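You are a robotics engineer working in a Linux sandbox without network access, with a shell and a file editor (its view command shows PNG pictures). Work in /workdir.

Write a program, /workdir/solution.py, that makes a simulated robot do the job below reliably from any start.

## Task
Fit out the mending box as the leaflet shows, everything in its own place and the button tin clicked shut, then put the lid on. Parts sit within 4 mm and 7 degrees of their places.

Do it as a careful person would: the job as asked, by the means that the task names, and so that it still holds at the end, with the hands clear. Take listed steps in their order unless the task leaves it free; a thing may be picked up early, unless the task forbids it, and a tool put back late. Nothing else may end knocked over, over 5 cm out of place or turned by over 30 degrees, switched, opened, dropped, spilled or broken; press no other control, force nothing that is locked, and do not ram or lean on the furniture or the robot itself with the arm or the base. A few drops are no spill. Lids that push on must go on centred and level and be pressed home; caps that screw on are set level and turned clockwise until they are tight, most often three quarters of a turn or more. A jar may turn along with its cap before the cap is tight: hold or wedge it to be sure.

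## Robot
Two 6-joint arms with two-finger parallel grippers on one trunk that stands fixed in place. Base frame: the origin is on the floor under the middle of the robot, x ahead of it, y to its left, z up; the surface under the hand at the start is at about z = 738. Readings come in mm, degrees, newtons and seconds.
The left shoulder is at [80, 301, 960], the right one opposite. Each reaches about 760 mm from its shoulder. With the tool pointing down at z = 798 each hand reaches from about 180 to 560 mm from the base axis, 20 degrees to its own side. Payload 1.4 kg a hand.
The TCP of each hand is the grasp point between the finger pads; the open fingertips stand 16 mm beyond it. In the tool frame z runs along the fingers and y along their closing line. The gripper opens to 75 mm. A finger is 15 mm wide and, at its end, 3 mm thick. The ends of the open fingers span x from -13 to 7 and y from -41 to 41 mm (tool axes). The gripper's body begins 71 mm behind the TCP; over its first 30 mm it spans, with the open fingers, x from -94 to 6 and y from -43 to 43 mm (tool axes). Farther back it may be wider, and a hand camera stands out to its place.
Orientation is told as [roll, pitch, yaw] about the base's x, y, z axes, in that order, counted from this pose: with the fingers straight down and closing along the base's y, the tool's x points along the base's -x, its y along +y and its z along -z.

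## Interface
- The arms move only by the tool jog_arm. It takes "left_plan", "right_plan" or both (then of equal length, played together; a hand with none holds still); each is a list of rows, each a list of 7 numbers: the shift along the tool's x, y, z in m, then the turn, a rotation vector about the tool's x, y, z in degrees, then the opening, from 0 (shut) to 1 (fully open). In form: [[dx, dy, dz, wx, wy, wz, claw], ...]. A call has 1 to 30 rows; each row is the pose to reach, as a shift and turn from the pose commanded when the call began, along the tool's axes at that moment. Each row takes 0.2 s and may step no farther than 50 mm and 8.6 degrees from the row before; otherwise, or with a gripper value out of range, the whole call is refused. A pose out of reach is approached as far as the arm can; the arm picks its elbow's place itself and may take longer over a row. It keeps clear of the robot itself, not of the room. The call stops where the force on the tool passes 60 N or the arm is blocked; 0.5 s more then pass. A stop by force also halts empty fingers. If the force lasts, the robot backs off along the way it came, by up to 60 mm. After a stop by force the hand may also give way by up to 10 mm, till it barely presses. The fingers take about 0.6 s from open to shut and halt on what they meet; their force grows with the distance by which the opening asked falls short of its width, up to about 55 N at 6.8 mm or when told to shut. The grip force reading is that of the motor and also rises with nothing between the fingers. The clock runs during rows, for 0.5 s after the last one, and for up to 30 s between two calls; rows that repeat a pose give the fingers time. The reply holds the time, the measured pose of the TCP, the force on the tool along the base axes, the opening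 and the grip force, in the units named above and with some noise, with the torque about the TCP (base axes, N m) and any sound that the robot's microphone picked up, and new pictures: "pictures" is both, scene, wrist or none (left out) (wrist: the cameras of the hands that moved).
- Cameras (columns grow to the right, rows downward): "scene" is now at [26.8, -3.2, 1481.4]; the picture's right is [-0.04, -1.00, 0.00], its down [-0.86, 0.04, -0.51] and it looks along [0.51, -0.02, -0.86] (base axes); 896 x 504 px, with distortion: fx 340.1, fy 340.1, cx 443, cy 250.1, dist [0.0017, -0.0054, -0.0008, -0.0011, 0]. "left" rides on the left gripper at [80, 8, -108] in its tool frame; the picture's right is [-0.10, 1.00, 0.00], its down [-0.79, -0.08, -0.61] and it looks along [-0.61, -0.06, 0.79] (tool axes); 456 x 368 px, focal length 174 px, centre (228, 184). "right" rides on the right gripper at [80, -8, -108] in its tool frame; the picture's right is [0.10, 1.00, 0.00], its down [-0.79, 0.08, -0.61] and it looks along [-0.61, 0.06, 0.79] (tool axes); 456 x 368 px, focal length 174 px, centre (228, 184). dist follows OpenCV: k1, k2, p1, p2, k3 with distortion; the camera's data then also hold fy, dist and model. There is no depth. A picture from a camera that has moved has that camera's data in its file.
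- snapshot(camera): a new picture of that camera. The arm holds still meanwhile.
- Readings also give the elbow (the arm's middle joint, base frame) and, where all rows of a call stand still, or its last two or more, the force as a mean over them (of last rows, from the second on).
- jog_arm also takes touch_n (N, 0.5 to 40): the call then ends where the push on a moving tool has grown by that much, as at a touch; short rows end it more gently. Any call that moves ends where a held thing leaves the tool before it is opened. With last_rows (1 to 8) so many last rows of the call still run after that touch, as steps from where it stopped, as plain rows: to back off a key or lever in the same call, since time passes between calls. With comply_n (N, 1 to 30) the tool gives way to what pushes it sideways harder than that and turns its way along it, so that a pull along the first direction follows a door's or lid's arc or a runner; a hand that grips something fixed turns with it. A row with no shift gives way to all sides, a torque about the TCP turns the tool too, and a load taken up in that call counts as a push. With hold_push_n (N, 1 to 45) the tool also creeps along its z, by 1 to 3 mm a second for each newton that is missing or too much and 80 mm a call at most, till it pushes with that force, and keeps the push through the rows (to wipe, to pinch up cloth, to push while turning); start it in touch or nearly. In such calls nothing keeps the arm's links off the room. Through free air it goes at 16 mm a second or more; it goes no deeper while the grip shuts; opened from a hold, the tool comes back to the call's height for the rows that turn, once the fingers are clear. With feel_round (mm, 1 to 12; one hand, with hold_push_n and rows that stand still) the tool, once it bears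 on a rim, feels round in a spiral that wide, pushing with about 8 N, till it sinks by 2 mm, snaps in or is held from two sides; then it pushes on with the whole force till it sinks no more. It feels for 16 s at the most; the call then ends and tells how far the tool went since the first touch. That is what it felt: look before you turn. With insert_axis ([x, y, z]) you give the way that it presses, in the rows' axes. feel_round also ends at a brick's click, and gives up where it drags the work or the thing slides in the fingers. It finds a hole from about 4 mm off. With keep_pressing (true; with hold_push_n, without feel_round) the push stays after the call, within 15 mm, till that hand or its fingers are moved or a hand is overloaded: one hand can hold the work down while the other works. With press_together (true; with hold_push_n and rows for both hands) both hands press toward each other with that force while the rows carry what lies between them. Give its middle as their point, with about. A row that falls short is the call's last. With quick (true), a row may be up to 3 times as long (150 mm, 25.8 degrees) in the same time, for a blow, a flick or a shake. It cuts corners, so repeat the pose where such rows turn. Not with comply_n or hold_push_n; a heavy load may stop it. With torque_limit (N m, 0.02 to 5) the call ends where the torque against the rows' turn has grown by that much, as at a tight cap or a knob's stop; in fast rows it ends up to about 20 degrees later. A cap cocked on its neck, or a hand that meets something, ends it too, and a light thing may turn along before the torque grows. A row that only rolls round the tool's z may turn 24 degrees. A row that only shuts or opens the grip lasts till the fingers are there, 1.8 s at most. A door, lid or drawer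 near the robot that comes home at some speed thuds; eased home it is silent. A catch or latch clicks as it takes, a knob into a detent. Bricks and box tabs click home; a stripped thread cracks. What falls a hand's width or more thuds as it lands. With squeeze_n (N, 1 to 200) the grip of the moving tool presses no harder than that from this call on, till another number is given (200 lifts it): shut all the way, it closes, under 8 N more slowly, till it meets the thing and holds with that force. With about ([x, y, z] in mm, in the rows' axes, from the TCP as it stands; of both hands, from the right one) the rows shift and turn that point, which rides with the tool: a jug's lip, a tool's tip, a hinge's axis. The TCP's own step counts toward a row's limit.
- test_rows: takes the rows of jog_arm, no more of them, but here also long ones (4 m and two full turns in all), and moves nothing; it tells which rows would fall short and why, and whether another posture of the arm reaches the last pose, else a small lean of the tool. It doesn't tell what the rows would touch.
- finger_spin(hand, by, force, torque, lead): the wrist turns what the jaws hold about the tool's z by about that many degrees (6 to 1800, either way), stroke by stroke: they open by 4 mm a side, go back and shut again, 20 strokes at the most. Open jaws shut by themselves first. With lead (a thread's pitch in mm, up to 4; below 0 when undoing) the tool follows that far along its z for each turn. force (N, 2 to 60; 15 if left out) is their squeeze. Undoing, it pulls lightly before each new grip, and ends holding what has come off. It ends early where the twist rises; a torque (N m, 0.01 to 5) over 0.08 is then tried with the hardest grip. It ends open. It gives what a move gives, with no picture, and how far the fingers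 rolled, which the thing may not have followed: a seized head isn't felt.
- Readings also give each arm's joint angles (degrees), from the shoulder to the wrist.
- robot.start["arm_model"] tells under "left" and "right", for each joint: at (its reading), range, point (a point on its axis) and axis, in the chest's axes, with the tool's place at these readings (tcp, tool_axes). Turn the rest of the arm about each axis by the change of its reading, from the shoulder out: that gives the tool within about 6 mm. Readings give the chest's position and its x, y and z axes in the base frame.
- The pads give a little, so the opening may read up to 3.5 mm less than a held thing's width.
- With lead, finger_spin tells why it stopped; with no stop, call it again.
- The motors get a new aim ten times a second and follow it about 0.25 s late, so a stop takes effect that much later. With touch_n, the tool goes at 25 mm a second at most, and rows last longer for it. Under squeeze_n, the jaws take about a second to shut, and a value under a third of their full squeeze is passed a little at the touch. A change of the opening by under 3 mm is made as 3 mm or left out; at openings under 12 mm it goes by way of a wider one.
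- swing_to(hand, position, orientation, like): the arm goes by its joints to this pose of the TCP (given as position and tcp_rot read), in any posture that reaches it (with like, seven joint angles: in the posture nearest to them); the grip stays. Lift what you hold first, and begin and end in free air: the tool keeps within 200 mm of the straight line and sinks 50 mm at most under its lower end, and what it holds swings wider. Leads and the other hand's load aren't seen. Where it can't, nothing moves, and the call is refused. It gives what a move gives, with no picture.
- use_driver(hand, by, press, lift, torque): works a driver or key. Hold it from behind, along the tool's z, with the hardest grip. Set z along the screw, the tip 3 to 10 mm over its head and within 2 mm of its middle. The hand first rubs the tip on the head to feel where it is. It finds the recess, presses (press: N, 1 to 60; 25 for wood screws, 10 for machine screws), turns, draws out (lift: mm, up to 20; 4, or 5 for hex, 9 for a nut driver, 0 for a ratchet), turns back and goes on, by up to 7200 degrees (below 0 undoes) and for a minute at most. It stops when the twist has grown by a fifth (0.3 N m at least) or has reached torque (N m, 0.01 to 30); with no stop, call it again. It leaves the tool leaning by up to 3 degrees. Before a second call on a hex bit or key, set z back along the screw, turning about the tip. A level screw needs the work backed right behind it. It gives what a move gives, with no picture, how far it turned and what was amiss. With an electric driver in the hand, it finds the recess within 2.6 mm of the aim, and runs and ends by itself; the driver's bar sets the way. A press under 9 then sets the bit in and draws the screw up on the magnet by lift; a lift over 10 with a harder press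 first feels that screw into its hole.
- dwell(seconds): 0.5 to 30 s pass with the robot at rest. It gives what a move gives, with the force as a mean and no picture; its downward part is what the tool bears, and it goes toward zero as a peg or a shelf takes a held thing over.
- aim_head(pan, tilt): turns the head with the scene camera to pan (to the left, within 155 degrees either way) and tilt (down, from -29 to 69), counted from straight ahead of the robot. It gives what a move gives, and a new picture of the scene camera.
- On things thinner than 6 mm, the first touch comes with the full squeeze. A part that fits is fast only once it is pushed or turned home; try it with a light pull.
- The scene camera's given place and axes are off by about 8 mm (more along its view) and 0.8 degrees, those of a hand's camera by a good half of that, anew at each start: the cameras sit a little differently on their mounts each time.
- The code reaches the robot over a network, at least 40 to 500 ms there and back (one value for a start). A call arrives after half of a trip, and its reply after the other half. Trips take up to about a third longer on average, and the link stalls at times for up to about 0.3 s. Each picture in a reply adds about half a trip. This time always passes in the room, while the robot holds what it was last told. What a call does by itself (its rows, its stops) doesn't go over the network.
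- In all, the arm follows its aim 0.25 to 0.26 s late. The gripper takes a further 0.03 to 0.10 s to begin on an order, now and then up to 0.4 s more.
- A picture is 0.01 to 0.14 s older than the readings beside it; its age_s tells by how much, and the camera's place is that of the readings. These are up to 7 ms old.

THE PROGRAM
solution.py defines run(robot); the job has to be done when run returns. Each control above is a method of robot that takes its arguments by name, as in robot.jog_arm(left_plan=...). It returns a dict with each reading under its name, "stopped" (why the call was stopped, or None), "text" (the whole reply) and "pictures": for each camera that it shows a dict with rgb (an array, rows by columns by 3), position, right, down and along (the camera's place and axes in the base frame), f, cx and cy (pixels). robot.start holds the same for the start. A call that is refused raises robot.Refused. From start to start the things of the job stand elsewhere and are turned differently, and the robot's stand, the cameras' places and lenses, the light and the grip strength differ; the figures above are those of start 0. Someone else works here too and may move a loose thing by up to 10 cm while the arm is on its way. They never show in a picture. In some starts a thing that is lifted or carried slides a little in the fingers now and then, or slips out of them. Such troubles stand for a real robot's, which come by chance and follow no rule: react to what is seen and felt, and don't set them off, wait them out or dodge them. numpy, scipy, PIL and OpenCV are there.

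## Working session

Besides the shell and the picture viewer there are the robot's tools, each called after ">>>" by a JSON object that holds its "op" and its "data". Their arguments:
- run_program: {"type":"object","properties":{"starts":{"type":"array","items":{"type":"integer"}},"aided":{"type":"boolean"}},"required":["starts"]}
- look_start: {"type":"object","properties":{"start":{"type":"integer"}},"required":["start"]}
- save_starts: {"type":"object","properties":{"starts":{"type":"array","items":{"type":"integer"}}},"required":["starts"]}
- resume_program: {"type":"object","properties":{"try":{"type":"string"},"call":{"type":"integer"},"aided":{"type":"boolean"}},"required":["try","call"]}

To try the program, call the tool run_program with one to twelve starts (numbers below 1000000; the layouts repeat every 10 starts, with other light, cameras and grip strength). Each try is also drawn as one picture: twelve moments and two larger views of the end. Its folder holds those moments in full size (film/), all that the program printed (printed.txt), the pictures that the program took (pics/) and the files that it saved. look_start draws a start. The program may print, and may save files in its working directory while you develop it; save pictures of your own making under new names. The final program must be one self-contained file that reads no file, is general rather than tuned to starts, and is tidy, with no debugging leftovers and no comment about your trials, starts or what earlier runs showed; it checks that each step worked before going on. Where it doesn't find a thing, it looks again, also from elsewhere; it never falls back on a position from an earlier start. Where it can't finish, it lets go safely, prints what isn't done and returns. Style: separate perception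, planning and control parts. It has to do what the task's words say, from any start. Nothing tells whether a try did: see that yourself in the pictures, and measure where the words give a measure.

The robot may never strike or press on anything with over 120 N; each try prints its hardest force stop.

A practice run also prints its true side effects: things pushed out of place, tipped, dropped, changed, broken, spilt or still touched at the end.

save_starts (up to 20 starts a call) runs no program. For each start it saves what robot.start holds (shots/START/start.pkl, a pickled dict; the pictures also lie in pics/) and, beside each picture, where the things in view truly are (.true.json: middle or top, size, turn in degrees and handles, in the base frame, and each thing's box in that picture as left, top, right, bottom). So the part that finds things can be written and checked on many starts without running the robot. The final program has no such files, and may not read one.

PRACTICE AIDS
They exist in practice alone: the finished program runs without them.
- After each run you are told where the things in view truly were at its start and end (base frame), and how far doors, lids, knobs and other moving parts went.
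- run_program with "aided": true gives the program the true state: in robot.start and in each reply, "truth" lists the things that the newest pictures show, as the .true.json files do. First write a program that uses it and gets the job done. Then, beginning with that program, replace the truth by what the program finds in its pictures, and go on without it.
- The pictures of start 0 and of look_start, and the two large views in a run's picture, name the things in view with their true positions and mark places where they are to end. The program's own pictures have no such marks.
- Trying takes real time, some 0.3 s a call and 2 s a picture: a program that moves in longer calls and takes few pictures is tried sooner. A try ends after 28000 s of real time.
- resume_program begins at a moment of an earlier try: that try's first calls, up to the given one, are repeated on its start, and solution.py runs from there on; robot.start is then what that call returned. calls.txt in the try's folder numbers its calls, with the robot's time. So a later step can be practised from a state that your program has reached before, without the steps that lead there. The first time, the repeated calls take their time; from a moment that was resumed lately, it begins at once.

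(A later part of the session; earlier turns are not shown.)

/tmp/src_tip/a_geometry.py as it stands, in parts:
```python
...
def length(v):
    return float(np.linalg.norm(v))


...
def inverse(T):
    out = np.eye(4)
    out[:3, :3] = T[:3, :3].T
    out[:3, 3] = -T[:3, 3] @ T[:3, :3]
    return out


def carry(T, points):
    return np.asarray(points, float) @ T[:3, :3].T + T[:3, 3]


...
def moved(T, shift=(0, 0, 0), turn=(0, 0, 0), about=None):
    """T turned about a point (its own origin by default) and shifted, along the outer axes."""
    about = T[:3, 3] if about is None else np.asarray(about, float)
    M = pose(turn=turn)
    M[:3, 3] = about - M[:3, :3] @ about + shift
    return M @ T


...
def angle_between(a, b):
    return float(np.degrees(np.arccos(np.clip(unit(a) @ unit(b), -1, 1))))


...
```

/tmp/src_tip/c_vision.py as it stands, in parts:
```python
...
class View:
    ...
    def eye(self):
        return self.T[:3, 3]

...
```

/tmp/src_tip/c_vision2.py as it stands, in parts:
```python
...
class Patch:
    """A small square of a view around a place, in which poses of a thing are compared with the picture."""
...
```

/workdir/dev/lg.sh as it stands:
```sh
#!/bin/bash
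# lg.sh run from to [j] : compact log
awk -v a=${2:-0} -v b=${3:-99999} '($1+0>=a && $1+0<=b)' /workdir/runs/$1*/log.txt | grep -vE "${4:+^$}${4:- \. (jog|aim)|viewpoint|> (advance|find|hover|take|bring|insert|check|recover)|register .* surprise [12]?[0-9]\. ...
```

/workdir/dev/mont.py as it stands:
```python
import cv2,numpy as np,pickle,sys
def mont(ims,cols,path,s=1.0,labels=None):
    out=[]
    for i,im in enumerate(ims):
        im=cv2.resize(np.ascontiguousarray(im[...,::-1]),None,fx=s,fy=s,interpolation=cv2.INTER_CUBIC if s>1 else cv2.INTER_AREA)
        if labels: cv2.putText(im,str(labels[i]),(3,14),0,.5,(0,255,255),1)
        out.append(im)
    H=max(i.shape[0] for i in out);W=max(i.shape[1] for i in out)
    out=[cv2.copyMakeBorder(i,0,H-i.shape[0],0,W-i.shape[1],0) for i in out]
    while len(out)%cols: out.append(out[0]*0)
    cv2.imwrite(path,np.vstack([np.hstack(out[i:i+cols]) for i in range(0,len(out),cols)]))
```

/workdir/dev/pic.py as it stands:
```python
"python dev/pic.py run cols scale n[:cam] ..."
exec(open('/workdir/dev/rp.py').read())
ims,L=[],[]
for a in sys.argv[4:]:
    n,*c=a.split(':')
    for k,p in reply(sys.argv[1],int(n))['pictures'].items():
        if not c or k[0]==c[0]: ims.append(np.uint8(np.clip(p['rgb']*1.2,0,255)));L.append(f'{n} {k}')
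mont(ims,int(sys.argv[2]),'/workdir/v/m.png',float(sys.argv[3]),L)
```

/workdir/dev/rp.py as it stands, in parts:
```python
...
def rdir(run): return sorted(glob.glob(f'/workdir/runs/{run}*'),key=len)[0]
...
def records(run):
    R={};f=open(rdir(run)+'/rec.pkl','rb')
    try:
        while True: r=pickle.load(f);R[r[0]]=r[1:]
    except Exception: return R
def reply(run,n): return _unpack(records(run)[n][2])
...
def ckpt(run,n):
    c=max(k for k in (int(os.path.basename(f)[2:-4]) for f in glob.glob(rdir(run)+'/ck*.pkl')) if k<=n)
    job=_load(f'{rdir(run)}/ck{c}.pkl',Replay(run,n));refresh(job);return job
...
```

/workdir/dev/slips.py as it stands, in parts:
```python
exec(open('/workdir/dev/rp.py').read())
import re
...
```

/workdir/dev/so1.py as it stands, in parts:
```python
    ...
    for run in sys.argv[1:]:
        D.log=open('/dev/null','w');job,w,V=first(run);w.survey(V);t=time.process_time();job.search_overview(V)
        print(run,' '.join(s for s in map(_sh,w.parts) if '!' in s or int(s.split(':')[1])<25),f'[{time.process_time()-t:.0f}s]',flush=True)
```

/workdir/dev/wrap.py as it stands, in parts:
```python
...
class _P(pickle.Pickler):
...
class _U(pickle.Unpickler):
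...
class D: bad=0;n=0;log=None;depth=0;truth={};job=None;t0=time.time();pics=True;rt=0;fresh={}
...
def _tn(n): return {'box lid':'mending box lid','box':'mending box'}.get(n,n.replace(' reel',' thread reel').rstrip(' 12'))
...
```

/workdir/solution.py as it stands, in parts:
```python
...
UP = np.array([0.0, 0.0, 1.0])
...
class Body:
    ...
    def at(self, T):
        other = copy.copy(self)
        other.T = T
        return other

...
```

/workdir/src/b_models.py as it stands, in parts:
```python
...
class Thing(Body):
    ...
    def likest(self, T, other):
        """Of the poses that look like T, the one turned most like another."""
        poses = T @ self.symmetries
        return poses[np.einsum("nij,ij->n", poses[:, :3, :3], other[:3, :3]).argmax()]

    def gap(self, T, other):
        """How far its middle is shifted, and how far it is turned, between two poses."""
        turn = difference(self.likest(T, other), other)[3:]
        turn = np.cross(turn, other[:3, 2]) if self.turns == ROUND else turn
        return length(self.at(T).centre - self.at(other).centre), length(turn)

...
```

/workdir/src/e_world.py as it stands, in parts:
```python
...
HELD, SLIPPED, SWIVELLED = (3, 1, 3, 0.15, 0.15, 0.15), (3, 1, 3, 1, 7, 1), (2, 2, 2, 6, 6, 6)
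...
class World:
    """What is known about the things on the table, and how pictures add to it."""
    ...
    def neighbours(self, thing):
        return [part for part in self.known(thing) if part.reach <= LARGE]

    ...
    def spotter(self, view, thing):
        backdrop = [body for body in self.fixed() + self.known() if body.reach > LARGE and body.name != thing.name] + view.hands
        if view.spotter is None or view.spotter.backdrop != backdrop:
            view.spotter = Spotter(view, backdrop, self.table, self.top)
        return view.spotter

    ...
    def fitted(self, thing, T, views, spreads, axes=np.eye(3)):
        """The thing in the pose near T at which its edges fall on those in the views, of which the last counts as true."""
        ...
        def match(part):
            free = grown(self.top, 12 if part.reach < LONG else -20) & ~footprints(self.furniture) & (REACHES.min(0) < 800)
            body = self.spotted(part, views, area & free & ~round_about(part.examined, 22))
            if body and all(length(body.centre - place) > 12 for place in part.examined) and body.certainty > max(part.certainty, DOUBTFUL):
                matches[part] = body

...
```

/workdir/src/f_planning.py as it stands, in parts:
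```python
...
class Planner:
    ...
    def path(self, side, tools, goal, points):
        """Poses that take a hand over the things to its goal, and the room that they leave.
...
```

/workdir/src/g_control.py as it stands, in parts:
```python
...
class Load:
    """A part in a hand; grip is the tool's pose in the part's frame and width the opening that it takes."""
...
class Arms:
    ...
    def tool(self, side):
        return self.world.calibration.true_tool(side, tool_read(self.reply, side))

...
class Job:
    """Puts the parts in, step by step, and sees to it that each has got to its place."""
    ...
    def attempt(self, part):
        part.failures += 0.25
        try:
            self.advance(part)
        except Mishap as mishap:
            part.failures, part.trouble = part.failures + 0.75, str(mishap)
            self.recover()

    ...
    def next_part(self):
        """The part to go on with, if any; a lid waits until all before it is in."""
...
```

```bash
cd /workdir && cat dev/dv.py; sed -n 60,120p dev/wrap.py; df -h /workdir /tmp | tail -2; du -sh runs
```

```text
import sys,glob,pickle,time,json,os
os.environ['OMP_NUM_THREADS']=os.environ['OPENBLAS_NUM_THREADS']='1'
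sys.path.insert(0,'/workdir/dev')
from mont import mont
for f in sorted(glob.glob('/workdir/src/[a-z]_*.py')): exec(compile(open(f).read(),f,'exec'),globals())
np.set_printoptions(suppress=True,linewidth=200,precision=2)
def render(view,bodies,s=1):
    W,H=view.size*s
    g=np.stack(np.meshgrid((np.arange(W)+.5)/s-.5,(np.arange(H)+.5)/s-.5),-1)
    return np.clip(trace(bodies,view.eye,view.rays(g).reshape(-1,3))[1],0,255).reshape(H,W,3).astype(np.uint8)
def overlay(view,bodies,s=3,box=None,others=(),gain=1.0,col=(0,255,255)):
    x0,y0,x1,y1=box if box is not None else (0,0,*view.size)
    M=np.array([[s,0,-x0*s+(s-1)/2],[0,s,-y0*s+(s-1)/2]],float)
    im=cv2.warpAffine(np.clip(view.rgb*gain,0,255).astype(np.uint8),M,(int((x1-x0)*s),int((y1-y0)*s)),flags=cv2.INTER_CUBIC)
    for b in bodies:
        P,Tn=b.edges(view.eye);w=b.outward(P);d=np.linalg.norm(w-view.eye,axis=1)
        k=(trace(list(bodies)+list(others),view.eye,unit(w-view.eye))[0]>d-.3)&view.shows(view.project(w))
        for p,q in zip(view.project(b.outward(P[k]-.6*Tn[k])),view.project(b.outward(P[k]+.6*Tn[k]))):
            cv2.line(im,tuple(np.int32((M@[*p,1])*16).tolist()),tuple(np.int32((M@[*q,1])*16).tolist()),col,1,cv2.LINE_AA,4)
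    return im
def around(view,P,r):
    c=view.project(np.asarray(P,float));return (c[0]-r,c[1]-r,c[0]+r,c[1]+r)
def tcp(o,side):
    T=np.eye(4);T[:3,:3]=Rotation.from_euler('xyz',o[side+'_tcp_rot'],degrees=True).as_matrix()@np.diag([-1.,1,-1]);T[:3,3]=o[side+'_position'];return T
_L={}
def getlog(s):
    if s not in _L: _L.clear();_L[s]=pickle.load(open(f'/workdir/runs/004_start{s}/log.pkl' if s<10 else '/workdir/runs/003_start3/log.pkl','rb'))
    return _L[s]
def getview(s,i):
    global CAL
    if 'CAL' not in globals(): CAL=pickle.load(open('/workdir/dev/cal1.pkl','rb'))
    o=getlog(s)[i];(c,p),=o['pictures'].items();v=View(p,c);T,B,sc=CAL[s]['T'][i];T=inverse(B)@T;T[:3,3]*=CAL[s]['scale']/sc;v.T=CAL[s]['box']@T;v.scale=CAL[s]['scale'];v.table=CAL[s]['box'][2,3]
    v.hand=[Body('hand',finger_solids(o[c+'_grip_width'])+palm_solids(75),v.T@inverse(CAL[s]['mounts'][c]))] if c!='scene' else [];return v
def patch(view,P,size=80,n=240,gain=1.15):
    "upright virtual view"
    z=unit(P-view.eye);x=unit(np.cross(z,UP));d=length(P-view.eye)
    w=View(dict(f=n*d/size,cx=n/2,cy=n/2,rgb=np.zeros((n,n,3)),right=x,down=np.cross(z,x),along=z,position=view.eye))
    g=np.stack(np.meshgrid(np.arange(n),np.arange(n)),-1)
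    w.rgb=np.clip(cv2.remap(view.rgb,np.float32(view.project(view.eye+w.rays(g)*d)),None,cv2.INTER_CUBIC)*gain,0,255);return w
def truth(s,upto=45):
    T={}
    for o in getlog(s)[:upto]:
        for t in o.get('truth',[]): T[t['name']]=t
    return T

def oldworld(s):
    "World on the exploration logs, cameras from cal1"
    v=getview(s,5);w=World(getlog(s)[0]);w.calibration.state[4]=v.scale;w.move_box(CAL[s]['box'])
    def V(i):
        v=getview(s,i);v.reply=getlog(s)[i];v.hands=v.hand+[b for c in SIDES if c!=v.camera for b in limb_bodies(c,tcp(v.reply,c))+[hand_body(75).at(tcp(v.reply,c))]];return v
    return w,V
def tname(n): return {'box lid':'mending box lid','box':'mending box'}.get(n,n.replace(' reel',' thread reel').rstrip(' 12'))
def terr(p,L):
    E=[(length((p.centre-t['centre'])),t) for t in L if t['name']==tname(p.name)]
    return min(E,key=lambda e:e[0]) if E else (-1,None)
def short(n): return ''.join(x[:3].capitalize() for x in n.replace('needle ','').split())
        finally: D.depth-=1
        m=after and after(s,r,*a,**k)
        if m: LOG(name,m,f'[{time.process_time()-t:.1f}s]')
        return r
    setattr(cls,name,g)
def _tl(T): return 'None' if T is None else f'{T[:3,3].round()} tilt {angle_between(T[:3,2],-UP):.0f}'
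def _ck(s,part):
    r=s.arms.robot;s.arms.robot=None
    if D.pics:
        with open(f'ck{D.n}.pkl','wb') as f: _P(f).dump((D.n,s,D.truth,D.fresh))
    s.arms.robot=r;LOG('ATTEMPT',part.name,part.failures,f'real {time.time()-D.t0:.0f} cpu {time.process_time():.0f}')
    if os.path.exists('/workdir/STOP') or os.path.exists('STOP') or (STOP_AT or '#') in part.name or D.bad>=MAXBAD: raise KeyboardInterrupt
exec(open('/workdir/dev/hooks.py').read())
_run=run
def _load(path,robot):
    D.n,job,D.truth,D.fresh=_U(open(path,'rb')).load();job.arms.robot=robot;return job
def run(robot):
    D.log=open('log.txt','w');init=Job.__init__
    def keep(s,r):
        if RESUME: s.__dict__.update(_load(RESUME,r).__dict__);s.arms.reply=r.start;Job.get_bearings=lambda s:None;refresh(s)
        else: init(s,r)
        D.job=s
    Job.__init__=keep
    Job.finish=(lambda f:lambda s:(f(s) if sum(not p.seated for p in s.world.parts)<8 else None))(Job.finish)
    try: _run(Rec(robot))
    except KeyboardInterrupt: print('stopped')
    except Exception: traceback.print_exc(file=D.log);print(traceback.format_exc()[-500:])
    LOG('END',[p.name for p in D.job.world.parts if not p.seated],f'real {time.time()-D.t0:.0f} cpu {time.process_time():.0f}')
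def refresh(job):
    "take new models into a checkpoint"
    for p,q in zip(job.world.parts,sum(leaflet_steps(job.world.box.scale),[])):
        p.__dict__.update({k:v for k,v in q.__dict__.items() if k not in('T','certainty','seated','failures','last_seen','letdowns','origin') or not hasattr(p,k)})
    job.planner.grips={}
/dev/vda        252G  5.4G   76G   7% /
/dev/vda        252G  5.4G   76G   7% /
3.6G	runs
```

```bash
cd /workdir && mkdir -p /tmp/held && cat > dev/mkheld.py <<'E'
exec(open('/workdir/dev/rp.py').read())
D.log=open('/dev/null','w')
f0=World.in_hand;li=Load.__init__
def init(s,*a): li(s,*a);s.grip0=s.grip;s.touched=False
Load.__init__=init
sk=Job.sink
def sink(s,*a): s.arms.load.touched=True;return sk(s,*a)
Job.sink=sink
def ih(s,part,tool,views):
    t=[t for t in views[-1].reply.get('truth',[]) if t['name']==_tn(part.name)]
    ld=job.arms.load
    with open(f'/tmp/held/{run}_{D.n:04d}_{part.name.replace(" ","_")}.pkl','wb') as f: _P(f).dump((s,part,tool,views,t,tool@inverse(ld.grip0),ld.touched))
    return f0(s,part,tool,views)
World.in_hand=ih
for run in sys.argv[1:]:
    cks=sorted(int(os.path.basename(f)[2:-4]) for f in glob.glob(rdir(run)+'/ck*.pkl'))
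    for a,b in zip(cks,cks[1:]+[max(records(run))]):
        try:
            job=ckpt(run,a);job.arms.robot.until=b
            job.attempt(job.next_part())
        except (End,KeyboardInterrupt): pass
        except Exception as e: print(run,a,repr(e))
E
(python dev/mkheld.py 028_start1{0,2,4,5} > /tmp/o1 2>&1 & python dev/mkheld.py 028_start1{1,3,8,9} > /tmp/o2 2>&1 &) ; X="path|search_for|register" W=170 dev/lg.sh 028_start19 168 325 | cut -c1-150 | head -60
```

```text
168 lower 2.0
170 ATTEMPT short divider 1 0 real 628 cpu 101
172 review short divider 1 True [494.8 -91.3 756.8] tilt 5 cert 0.27 terr [-17.2 7.7 -11.2]
172 notch_side -0.04
174 review short divider 1 True [511.6 -98.3 764.7] tilt 0 cert 0.40 terr [-0.4 0.7 -3.3]
174 notch_side -1.20
174 review short divider 2 True [490.8 114.8 769.4] tilt 0 cert 0.15 terr [-1.2 3.8 -2.6]
174 review box lid False [590.6 -255.3 774.7] tilt 0 cert 0.31 terr [-0.4 -3.3 -5.3]
174 notch_side -1.20
174 pick short divider 1 cost 8.2 right [470 -106 780] tilt 45 width 4 stations 1
176 review short divider 1 True [511.9 -98.5 765] tilt 0 cert 0.35 terr [-0.1 0.5 -3]
184 lower 0.1
185 review short divider 1 True [509.5 -100.4 765.7] tilt 0 cert 0.24 terr [-2.5 -1.4 -2.3]
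186 lower -2.1
188 put cost 7.4 [501 70 783] tilt 45 onward 0.0 tilt 0
193 in_hand short divider 1 agr 0.78 moved(tool) [-2.2 -0.5 0.8 -0 0 -0.1] off seat [3.7 1 79.4 -0.1 -0.5 -0.3]  [1.5 -1.5 -2.9]
195 in_hand short divider 1 agr 0.61 moved(tool) [-1.4 -0.1 1.5 0.1 0 0.1] off seat [-1.3 0.5 47.7 -0.4 -0.1 -0.4]  [0.7 1.1 -2.6]
197 in_hand short divider 1 agr 0.75 moved(tool) [0.3 -0.3 0 0.1 0.1 0] off seat [0.2 1.6 53.7 -0.2 -0.4 0]  [1.1 1.1 -3.6]
197 > dip
203 in_hand short divider 1 agr 0.68 moved(tool) [-0.2 0.8 0 -0.1 0.1 -0.1] off seat [1 3.1 45.2 1.4 -0.4 0.1]  [-0 1.1 -2.1]
205 lower 45.8
208 lower 44.7
210 in_hand short divider 1 agr 0.80 moved(tool) [2.1 -1 -0 0.5 2.1 0.1] off seat [1.1 2.1 64.6 -0.7 -0.3 0.1]  [1 1 -3.7]
212 in_hand short divider 1 agr 0.73 moved(tool) [0.4 0.1 0.1 -0 0 -0] off seat [-2.7 -0.3 45.5 -0.6 0.4 0.2]  [1.5 0.6 -3.8]
212 > dip
218 in_hand short divider 1 agr 0.64 moved(tool) [-0 -0.1 -0.5 -0 -0 -0] off seat [2.8 2.4 46.2 1.5 -0.2 -0.2]  [0.7 0.5 -3.2]
220 lower 46.2
223 lower 45.4
225 in_hand short divider 1 agr 0.84 moved(tool) [-0.3 0.2 0.4 -0.1 0.3 -0.2] off seat [1.1 3.4 64.7 0.4 -0.4 0.7]  [0.9 0.9 -2.6]
227 in_hand short divider 1 agr 0.76 moved(tool) [0.1 0.7 0.1 -0.2 0.1 -0.1] off seat [-3.7 -1 46.9 -0.4 0.1 0.5]  [0.3 0.8 -2.4]
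227 > dip
233 in_hand short divider 1 agr 0.61 moved(tool) [-0.1 -0.1 -0.3 -0 0.2 -0.1] off seat [5.4 -2.4 45 0.4 -0.3 -0.5]  [0.3 1.3 -2.3]
235 lower 46.3
238 lower 45.8
240 in_hand short divider 1 agr 0.87 moved(tool) [1 -0.1 0.6 0 1.8 0.2] off seat [5.1 -1.7 63.5 -1.3 -0 -0.4]  [-0 1.6 -2.8]
243 in_hand short divider 1 agr 0.72 moved(tool) [0.9 -0.3 -0.3 0.1 0 0] off seat [1.2 -2.8 44.7 -0.8 -0 -0.2]  [0.3 1.1 -3.6]
243 > dip
249 in_hand short divider 1 agr 0.73 moved(tool) [0.1 -0.1 -0.6 0.1 -0.1 0.1] off seat [-0.2 7 44.8 2.1 0 0.2]  [-1.1 0.7 -5.5]
251 lower 45.1
254 lower 44.8
256 in_hand short divider 1 agr 0.73 moved(tool) [0.6 0.5 0.5 -0.2 1.4 -0.3] off seat [-1.6 8.1 63.7 0.2 -0.6 1.1]  [0.2 0.5 -2.6]
258 in_hand short divider 1 agr 0.72 moved(tool) [0.1 0 0.1 -0 0 0] off seat [-3.6 1.2 47.7 -0.6 0.1 0.2]  [0.6 0.8 -2.6]
258 > dip
264 in_hand short divider 1 agr 0.83 moved(tool) [0.1 -0.3 -0.4 0.1 -0 0.1] off seat [0.7 3 43.4 1.4 -0.3 0.1]  [-1.3 0.8 -4.9]
266 lower 44.1
269 lower 44.8
271 in_hand short divider 1 agr 0.79 moved(tool) [2.1 0.3 0.6 -0.2 2.4 0.1] off seat [0.3 1 60 -1.1 -0.5 0.4]  [0.3 0.9 -3.3]
273 in_hand short divider 1 agr 0.63 moved(tool) [-0.6 0.3 0.9 -0 0 0] off seat [-2 0.4 47.3 -0.7 -0.2 0]  [1.1 1.2 -3]
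273 > dip
279 in_hand short divider 1 agr 0.80 moved(tool) [-3.2 -0 3 0.2 -0.1 0.1] off seat [-3.2 8.4 44.6 1.5 0.3 0]  [-2.9 6.3 -4.7]
281 lower 45.6
284 lower 45.4
286 in_hand short divider 1 agr 0.65 moved(tool) [4.8 -0.3 -2.2 -0.2 0.1 -0.2] off seat [-2.1 0.8 61.6 1.2 -0.2 1]  [-0 1.8 -3.8]
288 in_hand short divider 1 agr 0.71 moved(tool) [2.7 -1 -1.2 0.7 3.3 0.1] off seat [1.2 -4.7 49.5 -3.5 -1.2 -0.6]  [0.8 1.2 -4.8]
290 in_hand short divider 1 agr 0.62 moved(tool) [2.1 -1.2 1.7 0.9 1.5 -0.6] off seat [1.1 0.6 47.6 -1.8 -1.8 -0.4]  [2.5 0.7 -7.7]
292 in_hand short divider 1 agr 0.68 moved(tool) [0.3 -0 0.5 -0 0.9 1.2] off seat [-0.3 -0.2 49.7 -1.5 0.6 -0.7]  [2 2.8 -8.6]
292 > dip
298 in_hand short divider 1 agr 0.63 moved(tool) [4.1 -1.4 -4.8 0.3 -0 0.1] off seat [2.1 -2.6 43 1.9 0.6 0.2]  [1.5 -0.8 -11.3]
300 in_hand short divider 1 agr 0.66 moved(tool) [-3.7 0.6 0.7 -0.1 0 -0] off seat [2.2 -0.6 66.5 1.4 0.7 0.2]  [2.6 0.3 -4.8]
302 in_hand short divider 1 agr 0.62 moved(tool) [0.1 0.2 2.7 -0 0.1 -0] off seat [0.5 0.3 48 -0.7 -0.1 -0.2]  [2.6 2.1 -6.3]
```

```bash
cd /workdir && X="path" W=260 dev/lg.sh 028_start19 196 210 j | grep -E "jog"; python dev/pic.py 028_start19 2 1.3 203:l 203:r 249:l 249:r
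```

```text
196  jog r 1 [498.4, 64.3, 842.2] F [-3.7, -1.7, -0.4] w 3.4 
197  jog lr 1 {'pictures': 'wrist'} [498.2, 64.6, 842.7] F [-1.5, -1.1, 0.1] w 3.4 
198  jog r 1 [498.0, 63.3, 843.7] F [-2.1, -2.3, -0.8] w 3.4 
199  jog r 22 [497.4, 66.7, 837.5] F [-2.9, -1.6, 0.2] w 3.4 
200  jog r 1 [496.2, 69.1, 837.5] F [-2.5, -3.6, 1.3] w 3.4 
201  jog r 22 [497.0, 67.6, 832.5] F [-1.5, -3.7, 2.3] w 3.4 
202  jog r 1 [498.7, 66.2, 831.5] F [1.4, -0.4, 9.0] w 3.4 
203  jog lr 1 {'pictures': 'wrist'} [498.2, 66.2, 830.9] F [0.4, -0.1, 7.4] w 3.4 
204  jog r 1 [498.0, 67.1, 829.7] F [-3.0, -3.3, 11.1] w 3.4 
205  jog r 1 [498.2, 67.3, 830.3] F [-2.4, -2.9, 7.0] w 3.4 
206  jog r 22 [498.3, 67.1, 831.4] F [1.6, -1.2, 6.6] w 3.4 
207  jog r 1 [498.2, 67.0, 830.0] F [0.9, -2.8, 12.0] w 3.4 
208  jog r 1 [498.3, 66.9, 830.5] F [1.4, -0.8, 10.2] w 3.4 
209  jog r 3 [498.3, 66.4, 853.1] F [-2.7, -2.0, -0.4] w 3.4 
210  jog lr 1 {'pictures': 'wrist'} [498.4, 66.4, 853.5] F [-1.1, -1.5, -1.0] w 3.4 
```

View /workdir/v/m.png

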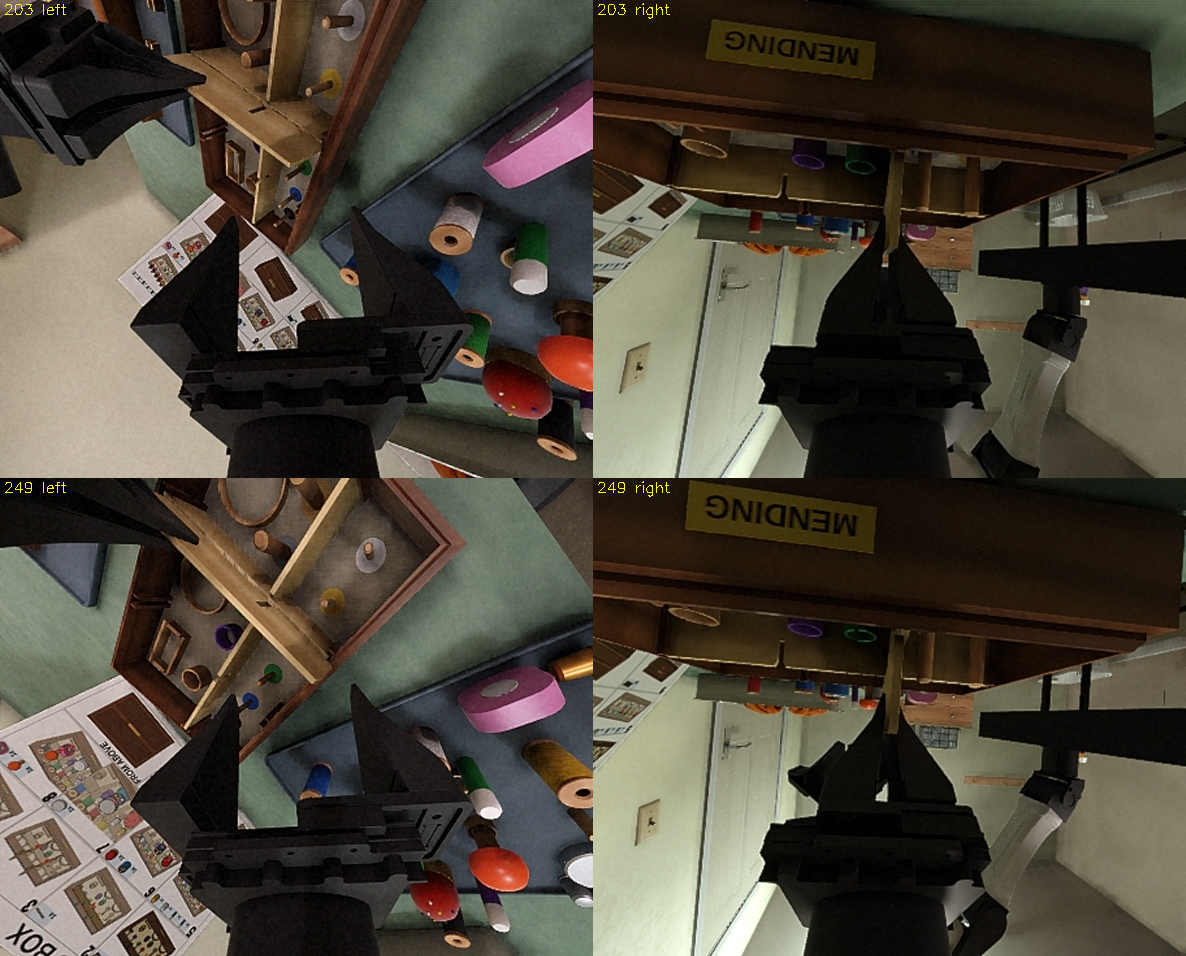

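```bash
cd /workdir && X="path|search_for|register" W=170 dev/lg.sh 028_start19 100 170 | cut -c1-150; python - <<'E'
exec(open('/workdir/dev/rp.py').read())
for n in (128,172,203):
  for k in range(n,n+4):
    r=reply('028_start19',k)
    ts=[t for t in r.get('truth',[]) if 'divider' in t['name'] or t['name']=='mending box']
    if ts: print(k,[(t['name'],t['centre'],t['yaw'],t['tilt']) for t in ts]);break
E
```

```text
103 lower -1.5
104 review long divider True [507.9 100.9 803.2] tilt 6 cert 0.33 terr [1.9 0.9 -2.8]
105 lower -0.6
107 put cost 1.3 [534 142 781] tilt 22 onward 0.0 tilt 0
110 in_hand long divider agr 0.83 moved(tool) [-0 0.3 -0.2 0.1 0.1 0.1] off seat [-0.9 -1.7 74.9 -0.2 0.6 -0.3]  [1.5 1.6 -3.4]
112 in_hand long divider agr 0.86 moved(tool) [0.6 -0.1 -0.3 0.1 -0 0] off seat [-2.4 -0.3 52 -0.1 0.1 -0.3]  [0.9 1.9 -3.3]
112 > dip
118 in_hand long divider agr 0.89 moved(tool) [-0.5 -0.1 0.2 0 0.1 0] off seat [0.6 0.7 31.5 -0.7 0.7 0.3]  [0.9 1 -2.8]
127 lower 1.5
130 seen_through 0.03 agr 0.92
130 check_seat long divider True off [-0.6 -0.8 -0.6 -1 -0.2 -0] [534.4 141.6 769.1] tilt 1 cert 0.33 terr [0.4 0.6 -2.9]
130 ATTEMPT short divider 2 0 real 564 cpu 97
132 review short divider 2 True [612.3 -107.8 764.6] tilt 0 cert 0.36 terr [0.3 1.2 -3.4]
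132 notch_side 1.59
132 review short divider 1 True [512.2 -99.3 765] tilt 0 cert 0.28 terr [0.2 0.7 -3]
132 review box lid False [590.6 -255.3 774.7] tilt 0 cert 0.31 terr [-0.4 -3.3 -5.3]
132 notch_side 1.59
132 pick short divider 2 cost 20.4 right [602 -110 776] tilt 52 width 4 stations 2
134 review short divider 2 True [613.2 -109.4 764.7] tilt 0 cert 0.35 terr [1.2 -0.4 -3.3]
143 lower 0.1
144 review short divider 2 True [613 -109.9 764.7] tilt 0 cert 0.39 terr [1 -0.9 -3.3]
145 lower -0.8
147 put cost 13.3 [494 101 781] tilt 53 onward 10.3 tilt 0
152 in_hand short divider 2 agr 0.82 moved(tool) [-1.3 1.1 0.5 0 -0 -0] off seat [-91.8 -20.7 75.2 -0.5 -0.1 -0.6]  [-0.2 0.7 -3.1]
154 in_hand short divider 2 agr 0.82 moved(tool) [-0.6 -0.1 -0.3 0.1 0.1 -0.1] off seat [-91.8 -18.9 54.6 -0.1 -0.4 -0.1]  [-0.3 1.3 -2.7]
154 > dip
160 in_hand short divider 2 agr 0.73 moved(tool) [2 -0.5 1.7 0.5 1.2 0.1] off seat [-93.2 -18 28 -1.7 -0.5 -0.2]  [0.2 1.9 -3.3]
168 lower 2.0
170 ATTEMPT short divider 1 0 real 628 cpu 101
128 [('mending box', [539.0, 120.0, 770.0], 11.0, 0), ('long divider', [534.0, 141.0, 772.0], 11.0, 0), ('short divider', [512.0, -100.0, 768.0], 11.0, 0), ('short divider', [612.0, -109.0, 768.0], 11.0, 0)]
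172 [('mending box', [539.0, 120.0, 770.0], 11.0, 0), ('long divider', [534.0, 141.0, 772.0], 11.0, 0), ('short divider', [512.0, -99.0, 768.0], 11.0, 0), ('short divider', [492.0, 111.0, 772.0], 101.0, 0)]
203 [('mending box', [539.0, 120.0, 770.0], 11.0, 0), ('long divider', [534.0, 141.0, 772.0], 11.0, 0), ('short divider', [493.0, 113.0, 817.0], 101.0, 1), ('short divider', [492.0, 111.0, 772.0], 101.0, 1)]
```

```bash
cd /workdir && sleep 420; cat /tmp/o1 /tmp/o2; ls /tmp/held | wc -l; pgrep -f mkheld | wc -l; du -sh /tmp/held
```

```text
224
2
1.3G	/tmp/held
```

```bash
cd /workdir && cat > dev/held1.py <<'E'
exec(open('/workdir/dev/rp.py').read())
out={}
for f in sorted(glob.glob('/tmp/held/*.pkl'))[int(sys.argv[1])::2]:
    if not any(k in f for k in sys.argv[2].split(',')): continue
    w,part,tool,views,t,T0,touched=_U(open(f,'rb')).load()
    if touched: continue
    def feat(T,spreads):
        b=w.fitted(part,T,views,spreads,tool[:3,:3])
        A=[Patch(w.spotter(v,b),b,b.centre,w.neighbours(b),0).match(b.T)[:2] for v in views]
        return dict(agr=b.agreement,sup=b.support,A=np.array(A),gap=part.gap(b.T,T0),reach=b.reach)
    R={'true':feat(T0,HELD),'small':feat(w.fitted(part,T0,views,HELD,tool[:3,:3]).T,SLIPPED)}
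    for a in (-70,-42,-25,-11,11,25,42,70):
        T=moved(T0,turn=tool[:3,1]*a,about=carry(tool,(0,0,8)))
        R['slip',a]=feat(T,SLIPPED);R['held',a]=feat(T,HELD)
    out[os.path.basename(f)]=R
pickle.dump(out,open(f'/tmp/h{sys.argv[1]}.pkl','wb'))
E
sleep 200; pgrep -f mkheld | wc -l; ls /tmp/held | wc -l
```

```text
0
319
```

```bash
cd /workdir && time (python dev/held1.py 0 thimble,needle,tape & python dev/held1.py 1 thimble,needle,tape; wait); cat > /tmp/a.py <<'E'
import pickle,numpy as np
R={**pickle.load(open('/tmp/h0.pkl','rb')),**pickle.load(open('/tmp/h1.pkl','rb'))}
for k in sorted(R,key=lambda k:k[17:]+k):
    r=R[k];t=r['true'];alts=[v for q,v in r.items() if q!='true' and q[0]!='held' and v['gap'][1]>8]
    e=lambda v:v['A'][:,0].sum()
    a=max(alts,key=lambda v:v['agr']);b=max(alts,key=e);c=max(alts,key=lambda v:e(v)*(v['agr']+.15))
    print(k[9:23],f"agr {t['agr']:.2f}/{a['agr']:.2f} ex {t['A'][-1,0]:.0f}+{e(t)-t['A'][-1,0]:.0f} of {t['A'][:,1].sum():.0f} / {e(b)/e(t):.2f} m {e(c)*(c['agr']+.15)/e(t)/(t['agr']+.15):.2f} | held",*[f"{e(r['held',x])*(r['held',x]['agr']+.15)/e(t)/(t['agr']+.15):.1f}" for x in (-42,-25,-11,11,25,42)])
E
python /tmp/a.py
```

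```text
10_0558_gold_t agr 0.65/0.87 ex 26+0 of 361 / 0.86 m 0.96 | held -3.4 -3.5 0.5 -0.0 -4.4 -1.7
10_0589_gold_t agr 0.53/0.51 ex -123+-125 of 477 / 0.75 m 0.46 | held 0.7 0.8 0.8 1.1 0.7 0.8
10_0591_gold_t agr 0.37/0.35 ex -114+-100 of 451 / 0.70 m 0.68 | held 0.7 0.8 1.2 0.9 0.8 0.9
11_0511_gold_t agr 0.40/0.46 ex -172+-80 of 722 / 0.90 m 0.68 | held 0.8 0.8 1.0 1.0 1.0 0.7
11_0513_gold_t agr 0.35/0.49 ex -172+-197 of 725 / 0.76 m 0.78 | held 0.9 0.9 1.1 0.9 1.0 1.0
11_0517_gold_t agr 0.68/0.55 ex 22+0 of 428 / 1.02 m 0.84 | held -1.1 -0.4 0.7 1.7 0.5 -1.2
11_0522_gold_t agr 0.35/0.46 ex -57+0 of 428 / 0.17 m 0.17 | held 0.5 1.0 1.1 0.7 1.2 0.9
11_0591_gold_t agr 0.48/0.52 ex -172+-96 of 661 / 0.87 m 0.74 | held 1.0 0.8 0.9 0.7 0.7 1.0
11_0593_gold_t agr 0.33/0.48 ex -138+-177 of 654 / 0.69 m 0.61 | held 0.7 0.7 1.0 0.9 0.7 0.6
11_0595_gold_t agr 0.35/0.36 ex -187+-103 of 556 / 0.88 m 0.73 | held 0.9 0.8 0.8 1.0 1.0 1.1
13_0524_gold_t agr 0.32/0.39 ex 61+0 of 421 / 1.41 m 1.58 | held 0.6 0.9 0.8 0.9 1.2 0.8
13_0556_gold_t agr 0.37/0.47 ex -163+0 of 380 / 1.16 m 0.76 | held 1.1 1.0 1.5 1.4 1.5 1.2
13_0558_gold_t agr 0.31/0.48 ex -159+0 of 380 / 1.16 m 1.05 | held 1.1 1.4 1.9 1.4 1.7 1.4
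13_0560_gold_t agr 0.53/0.40 ex -151+0 of 380 / 0.96 m 0.57 | held 0.9 1.1 0.8 0.7 0.9 1.1
13_0562_gold_t agr 0.34/0.44 ex -163+0 of 380 / 1.10 m 1.02 | held 1.2 1.3 1.6 1.3 1.5 1.5
15_0531_gold_t agr 0.18/0.23 ex -163+0 of 413 / 0.51 m 0.47 | held 1.0 1.1 0.9 0.9 0.6 0.5
15_0595_gold_t agr 0.41/0.51 ex -137+-115 of 575 / 0.57 m 0.50 | held 0.7 0.9 0.9 1.3 1.4 1.2
15_0597_gold_t agr 0.44/0.52 ex -122+-104 of 628 / 0.57 m 0.47 | held 0.8 0.8 1.0 1.4 1.3 1.0
15_0599_gold_t agr 0.49/0.54 ex -102+-105 of 620 / 0.75 m 0.53 | held 0.7 0.6 1.1 1.4 1.3 0.9
18_0626_gold_t agr 0.40/0.61 ex -103+-113 of 609 / 0.71 m 0.68 | held 1.2 1.3 1.0 0.8 0.3 0.9
18_0632_gold_t agr 0.38/0.47 ex -77+0 of 380 / 0.68 m 0.49 | held 0.4 1.0 1.2 0.8 0.7 1.2
18_0637_gold_t agr 0.27/0.56 ex -55+-136 of 485 / 0.25 m 0.37 | held 0.6 1.0 1.6 1.1 1.0 0.6
18_0639_gold_t agr 0.39/0.60 ex -69+-112 of 481 / 0.22 m 0.23 | held 0.4 0.9 1.2 0.8 0.7 0.7
10_0524_green_ agr 0.61/0.47 ex -34+-2 of 1331 / 4.94 m 4.00 | held 6.1 3.7 2.2 5.1 11.7 16.3
10_0526_green_ agr 0.46/0.44 ex -142+-124 of 1288 / 1.14 m 0.99 | held 1.2 1.0 1.1 1.0 1.7 2.3
11_0480_green_ agr 0.59/0.35 ex -139+-213 of 1606 / 1.87 m 1.03 | held 1.0 1.1 0.9 1.0 1.5 2.4
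11_0482_green_ agr 0.33/0.33 ex -138+-277 of 1509 / 1.32 m 1.31 | held 0.9 1.1 1.2 1.2 1.4 1.9
13_0479_green_ agr 0.47/0.48 ex -120+0 of 629 / 0.22 m 0.18 | held 0.4 0.2 0.5 1.3 1.7 2.0
13_0481_green_ agr 0.51/0.62 ex -78+0 of 629 / 0.51 m 0.57 | held 1.1 0.6 1.0 0.7 2.2 3.3
13_0600_green_ agr 0.66/0.48 ex -3+-295 of 1799 / 1.64 m 1.09 | held 1.2 1.3 1.4 0.9 1.6 1.7
13_0602_green_ agr 0.56/0.54 ex -110+-272 of 1592 / 1.06 m 0.83 | held 1.9 0.8 1.2 1.0 2.0 2.2
15_0558_green_ agr 0.61/0.37 ex -13+86 of 1789 / -10.45 m -4.93 | held -5.0 -6.4 -0.5 -2.3 -6.8 -9.8
15_0560_green_ agr 0.51/0.37 ex 1+-49 of 1643 / 4.89 m 3.89 | held 9.9 8.4 5.1 4.1 10.7 16.6
18_0596_green_ agr 0.62/0.57 ex -90+-187 of 1326 / 1.23 m 1.16 | held 1.1 1.4 0.8 1.2 1.7 1.4
18_0598_green_ agr 0.67/0.58 ex -54+-205 of 1272 / 1.02 m 0.90 | held 0.9 1.0 1.0 0.9 1.3 1.6
10_0433_purple agr 0.48/0.55 ex 404+0 of 831 / 0.88 m 0.84 | held 0.7 0.9 0.9 1.0 0.8 0.3
10_0631_purple agr 0.64/0.50 ex 147+-145 of 1339 / -68.10 m -56.16 | held -292.7 -206.0 -103.8 -80.9 -139.0 -147.9
10_0633_purple agr 0.48/0.53 ex -87+-235 of 1296 / 0.99 m 1.06 | held 2.1 1.9 1.2 1.1 1.3 1.2
10_0635_purple agr 0.56/0.59 ex -57+-248 of 1323 / 1.07 m 1.08 | held 1.7 1.3 1.2 1.1 1.5 1.3
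11_0419_purple agr 0.54/0.40 ex 36+-277 of 1786 / 2.51 m 1.87 | held 2.2 1.7 0.7 1.5 2.5 2.4
11_0421_purple agr 0.51/0.45 ex 46+-186 of 1630 / 3.09 m 2.62 | held 3.4 2.9 1.4 2.7 3.4 4.5
13_0407_purple agr 0.69/0.42 ex 76+-78 of 1592 / 233.49 m 157.01 | held 349.9 268.5 182.0 94.5 269.4 433.4
13_0409_purple agr 0.70/0.42 ex -43+-166 of 1487 / 2.97 m 2.00 | held 2.3 2.0 1.4 1.0 1.5 2.9
15_0496_purple agr 0.55/0.30 ex 85+-306 of 1802 / 2.04 m 1.15 | held 2.2 1.9 1.2 1.0 1.9 2.7
15_0498_purple agr 0.46/0.45 ex 21+-276 of 1646 / 1.51 m 1.39 | held 2.4 1.6 1.1 1.4 2.2 2.9
18_0506_purple agr 0.66/0.54 ex 144+-258 of 1565 / 1.63 m 1.21 | held 1.6 1.3 1.2 0.9 1.7 1.3
18_0508_purple agr 0.59/0.59 ex 5+-422 of 1547 / 0.67 m 0.50 | held 0.9 1.0 1.0 0.5 0.5 0.5
18_0510_purple agr 0.57/0.64 ex 6+-375 of 1541 / 0.63 m 0.37 | held 1.0 1.2 1.1 0.8 0.6 0.6
10_0488_silver agr 0.41/0.53 ex -223+-212 of 594 / 0.44 m 0.45 | held 0.7 0.8 0.9 1.1 0.9 0.9
10_0490_silver agr 0.30/0.40 ex -225+-137 of 504 / 0.72 m 0.72 | held 0.9 1.1 1.3 1.1 1.3 1.0
10_0492_silver agr 0.36/0.49 ex -246+-172 of 552 / 0.54 m 0.58 | held 0.6 0.5 0.8 1.0 1.1 1.0
11_0454_silver agr 0.61/0.65 ex -14+0 of 432 / -3.31 m -2.06 | held 2.0 3.5 1.4 -3.4 -1.9 0.1
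11_0553_silver agr 0.42/0.53 ex -202+-178 of 669 / 0.74 m 0.47 | held 0.7 0.8 1.1 1.1 1.2 1.2
11_0555_silver agr 0.34/0.52 ex -178+-222 of 680 / 0.68 m 0.63 | held 0.7 0.8 1.2 1.4 1.7 1.4
13_0448_silver agr 0.46/0.47 ex -306+-52 of 688 / 1.02 m 0.91 | held 0.9 0.9 1.0 1.0 0.9 0.9
13_0450_silver agr 0.35/0.41 ex -333+-228 of 695 / 0.63 m 0.70 | held 0.6 0.8 0.9 1.0 1.0 0.9
15_0637_silver agr 0.54/0.55 ex -179+-131 of 673 / 0.86 m 0.55 | held 0.9 1.0 1.0 1.0 0.5 0.9
15_0639_silver agr 0.44/0.32 ex -235+-187 of 628 / 0.60 m 0.48 | held 0.5 0.7 0.9 1.0 0.9 0.6
10_0821_tape_m agr 0.61/0.59 ex 582+-317 of 2218 / 0.99 m 0.96 | held -0.0 0.4 1.1 0.9 0.7 0.5
10_0823_tape_m agr 0.48/0.49 ex 574+-366 of 2218 / 1.06 m 1.08 | held 0.1 -0.0 1.0 0.6 0.3 -0.1
10_0825_tape_m agr 0.47/0.52 ex 556+-325 of 2197 / 1.08 m 1.05 | held -0.3 0.6 0.8 0.8 1.1 0.4
11_0752_tape_m agr 0.70/0.64 ex 678+-248 of 2591 / 1.08 m 0.88 | held 0.3 1.0 0.9 0.9 0.8 0.8
11_0754_tape_m agr 0.49/0.47 ex 641+-156 of 2470 / 0.94 m 0.86 | held 0.4 0.5 0.9 0.7 0.7 0.7
13_0770_tape_m agr 0.33/0.58 ex 577+0 of 1239 / 1.05 m 1.52 | held 1.0 1.2 1.2 1.4 1.1 0.6
13_0772_tape_m agr 0.33/0.52 ex 487+0 of 1252 / 1.02 m 1.41 | held 1.1 1.1 1.3 1.5 0.7 0.5
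13_0774_tape_m agr 0.31/0.48 ex 486+0 of 1249 / 0.98 m 1.33 | held 1.1 1.1 1.4 0.8 0.6 0.5
15_0832_tape_m agr 0.52/0.58 ex -637+-475 of 2775 / 0.95 m 0.73 | held 0.6 0.9 1.0 0.9 0.8 0.8
15_0834_tape_m agr 0.39/0.42 ex -604+-474 of 2411 / 1.05 m 0.79 | held 0.8 1.0 0.9 0.9 1.1 1.1
real	0m43.689s
user	1m25.703s
sys	0m0.729s
```

```bash
cd /workdir && cat > dev/held2.py <<'E'
exec(open('/workdir/dev/rp.py').read())
out={}
for f in sorted(glob.glob('/tmp/held/*.pkl'))[int(sys.argv[1])::2]:
    w,part,tool,views,t,T0,touched=_U(open(f,'rb')).load()
    bx=[u for u in views[-1].reply['truth'] if u['name']=='mending box']
    if touched or not t or not bx: continue
    t=min(t,key=lambda t:length(part.centre-t['centre']))
    if abs(t['tilt']-angle_between(part.likest(T0,np.eye(4))[:3,2],UP))>3 and 'reel' not in f: print(f[19:-4],t['tilt'],round(angle_between(T0[:3,2],UP)),end='; ')
    off=(w.box.centre-bx[0]['centre'])[:2]
    e=lambda T:(part.at(T).centre-t['centre'])[:2]-off
    out[os.path.basename(f)]=[e(T0)]+[e(w.fitted(part,T0,views,(s,min(s,1),s,.15,.15,.15),tool[:3,:3]).T) for s in (3,1.5,.8,.5,.3)]
pickle.dump(out,open(f'/tmp/h{sys.argv[1]}.pkl','wb'))
E
(python dev/held2.py 0 & python dev/held2.py 1; wait); echo; cat > /tmp/a.py <<'E'
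import pickle,numpy as np
np.set_printoptions(precision=1,suppress=True)
R={**pickle.load(open('/tmp/h0.pkl','rb')),**pickle.load(open('/tmp/h1.pkl','rb'))}
for k in 'long short reel needle thimble cushion mushroom box_lid'.split():
    E=np.linalg.norm([v for n,v in R.items() if k in n],axis=-1)
    if np.ndim(E): print(k,len(E),np.sqrt((E**2).mean(0)),np.median(E,0),E.max(0))
E
python /tmp/a.py
```

```text
13_0811_box_lid 6 1; 13_0815_box_lid 0 6; 15_0931_box_lid 6 1; 18_0134_long_divider 5 1; 18_0138_long_divider 4 0; 18_0146_long_divider 6 0; 18_0158_long_divider 3 7; 10_0589_gold_thimble 5 1; 13_0813_box_lid 1 5; 15_1042_box_lid 8 1; 18_0136_long_divider 4 1; 18_0144_long_divider 6 0; 18_0164_long_divider 3 7; 
long 42 [4.1 4.1 4.1 4.1 4.  4. ] [1.4 1.6 1.  1.  1.2 1.3] [22.7 18.9 21.7 22.3 22.6 22.6]
short 49 [1.8 1.  1.1 1.4 1.5 1.7] [1.1 0.6 0.7 0.7 0.8 0.9] [4.9 2.9 3.3 4.4 4.7 5. ]
reel 81 [2.  1.5 1.5 1.6 1.6 1.9] [1.4 0.8 0.8 0.9 1.  1.2] [6.2 5.6 5.5 5.  5.2 6.1]
needle 25 [1.1 1.1 1.1 0.9 0.9 1. ] [1.  0.9 0.8 0.8 0.8 0.9] [1.9 2.5 2.1 1.7 1.7 1.7]
thimble 33 [2.  1.8 1.6 1.7 1.8 1.9] [1.5 1.3 1.4 1.3 1.3 1.4] [4.2 4.9 3.9 4.1 4.2 4.3]
cushion 8 [1.  2.5 0.5 0.7 0.8 0.9] [0.7 0.6 0.4 0.6 0.7 0.8] [1.7 6.8 0.9 1.1 1.4 1.6]
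box_lid 19 [3.4 2.9 3.3 3.3 3.3 3.3] [2.6 1.7 1.9 2.  2.2 2.1] [7.4 6.7 7.7 7.5 7.2 7.2]
```

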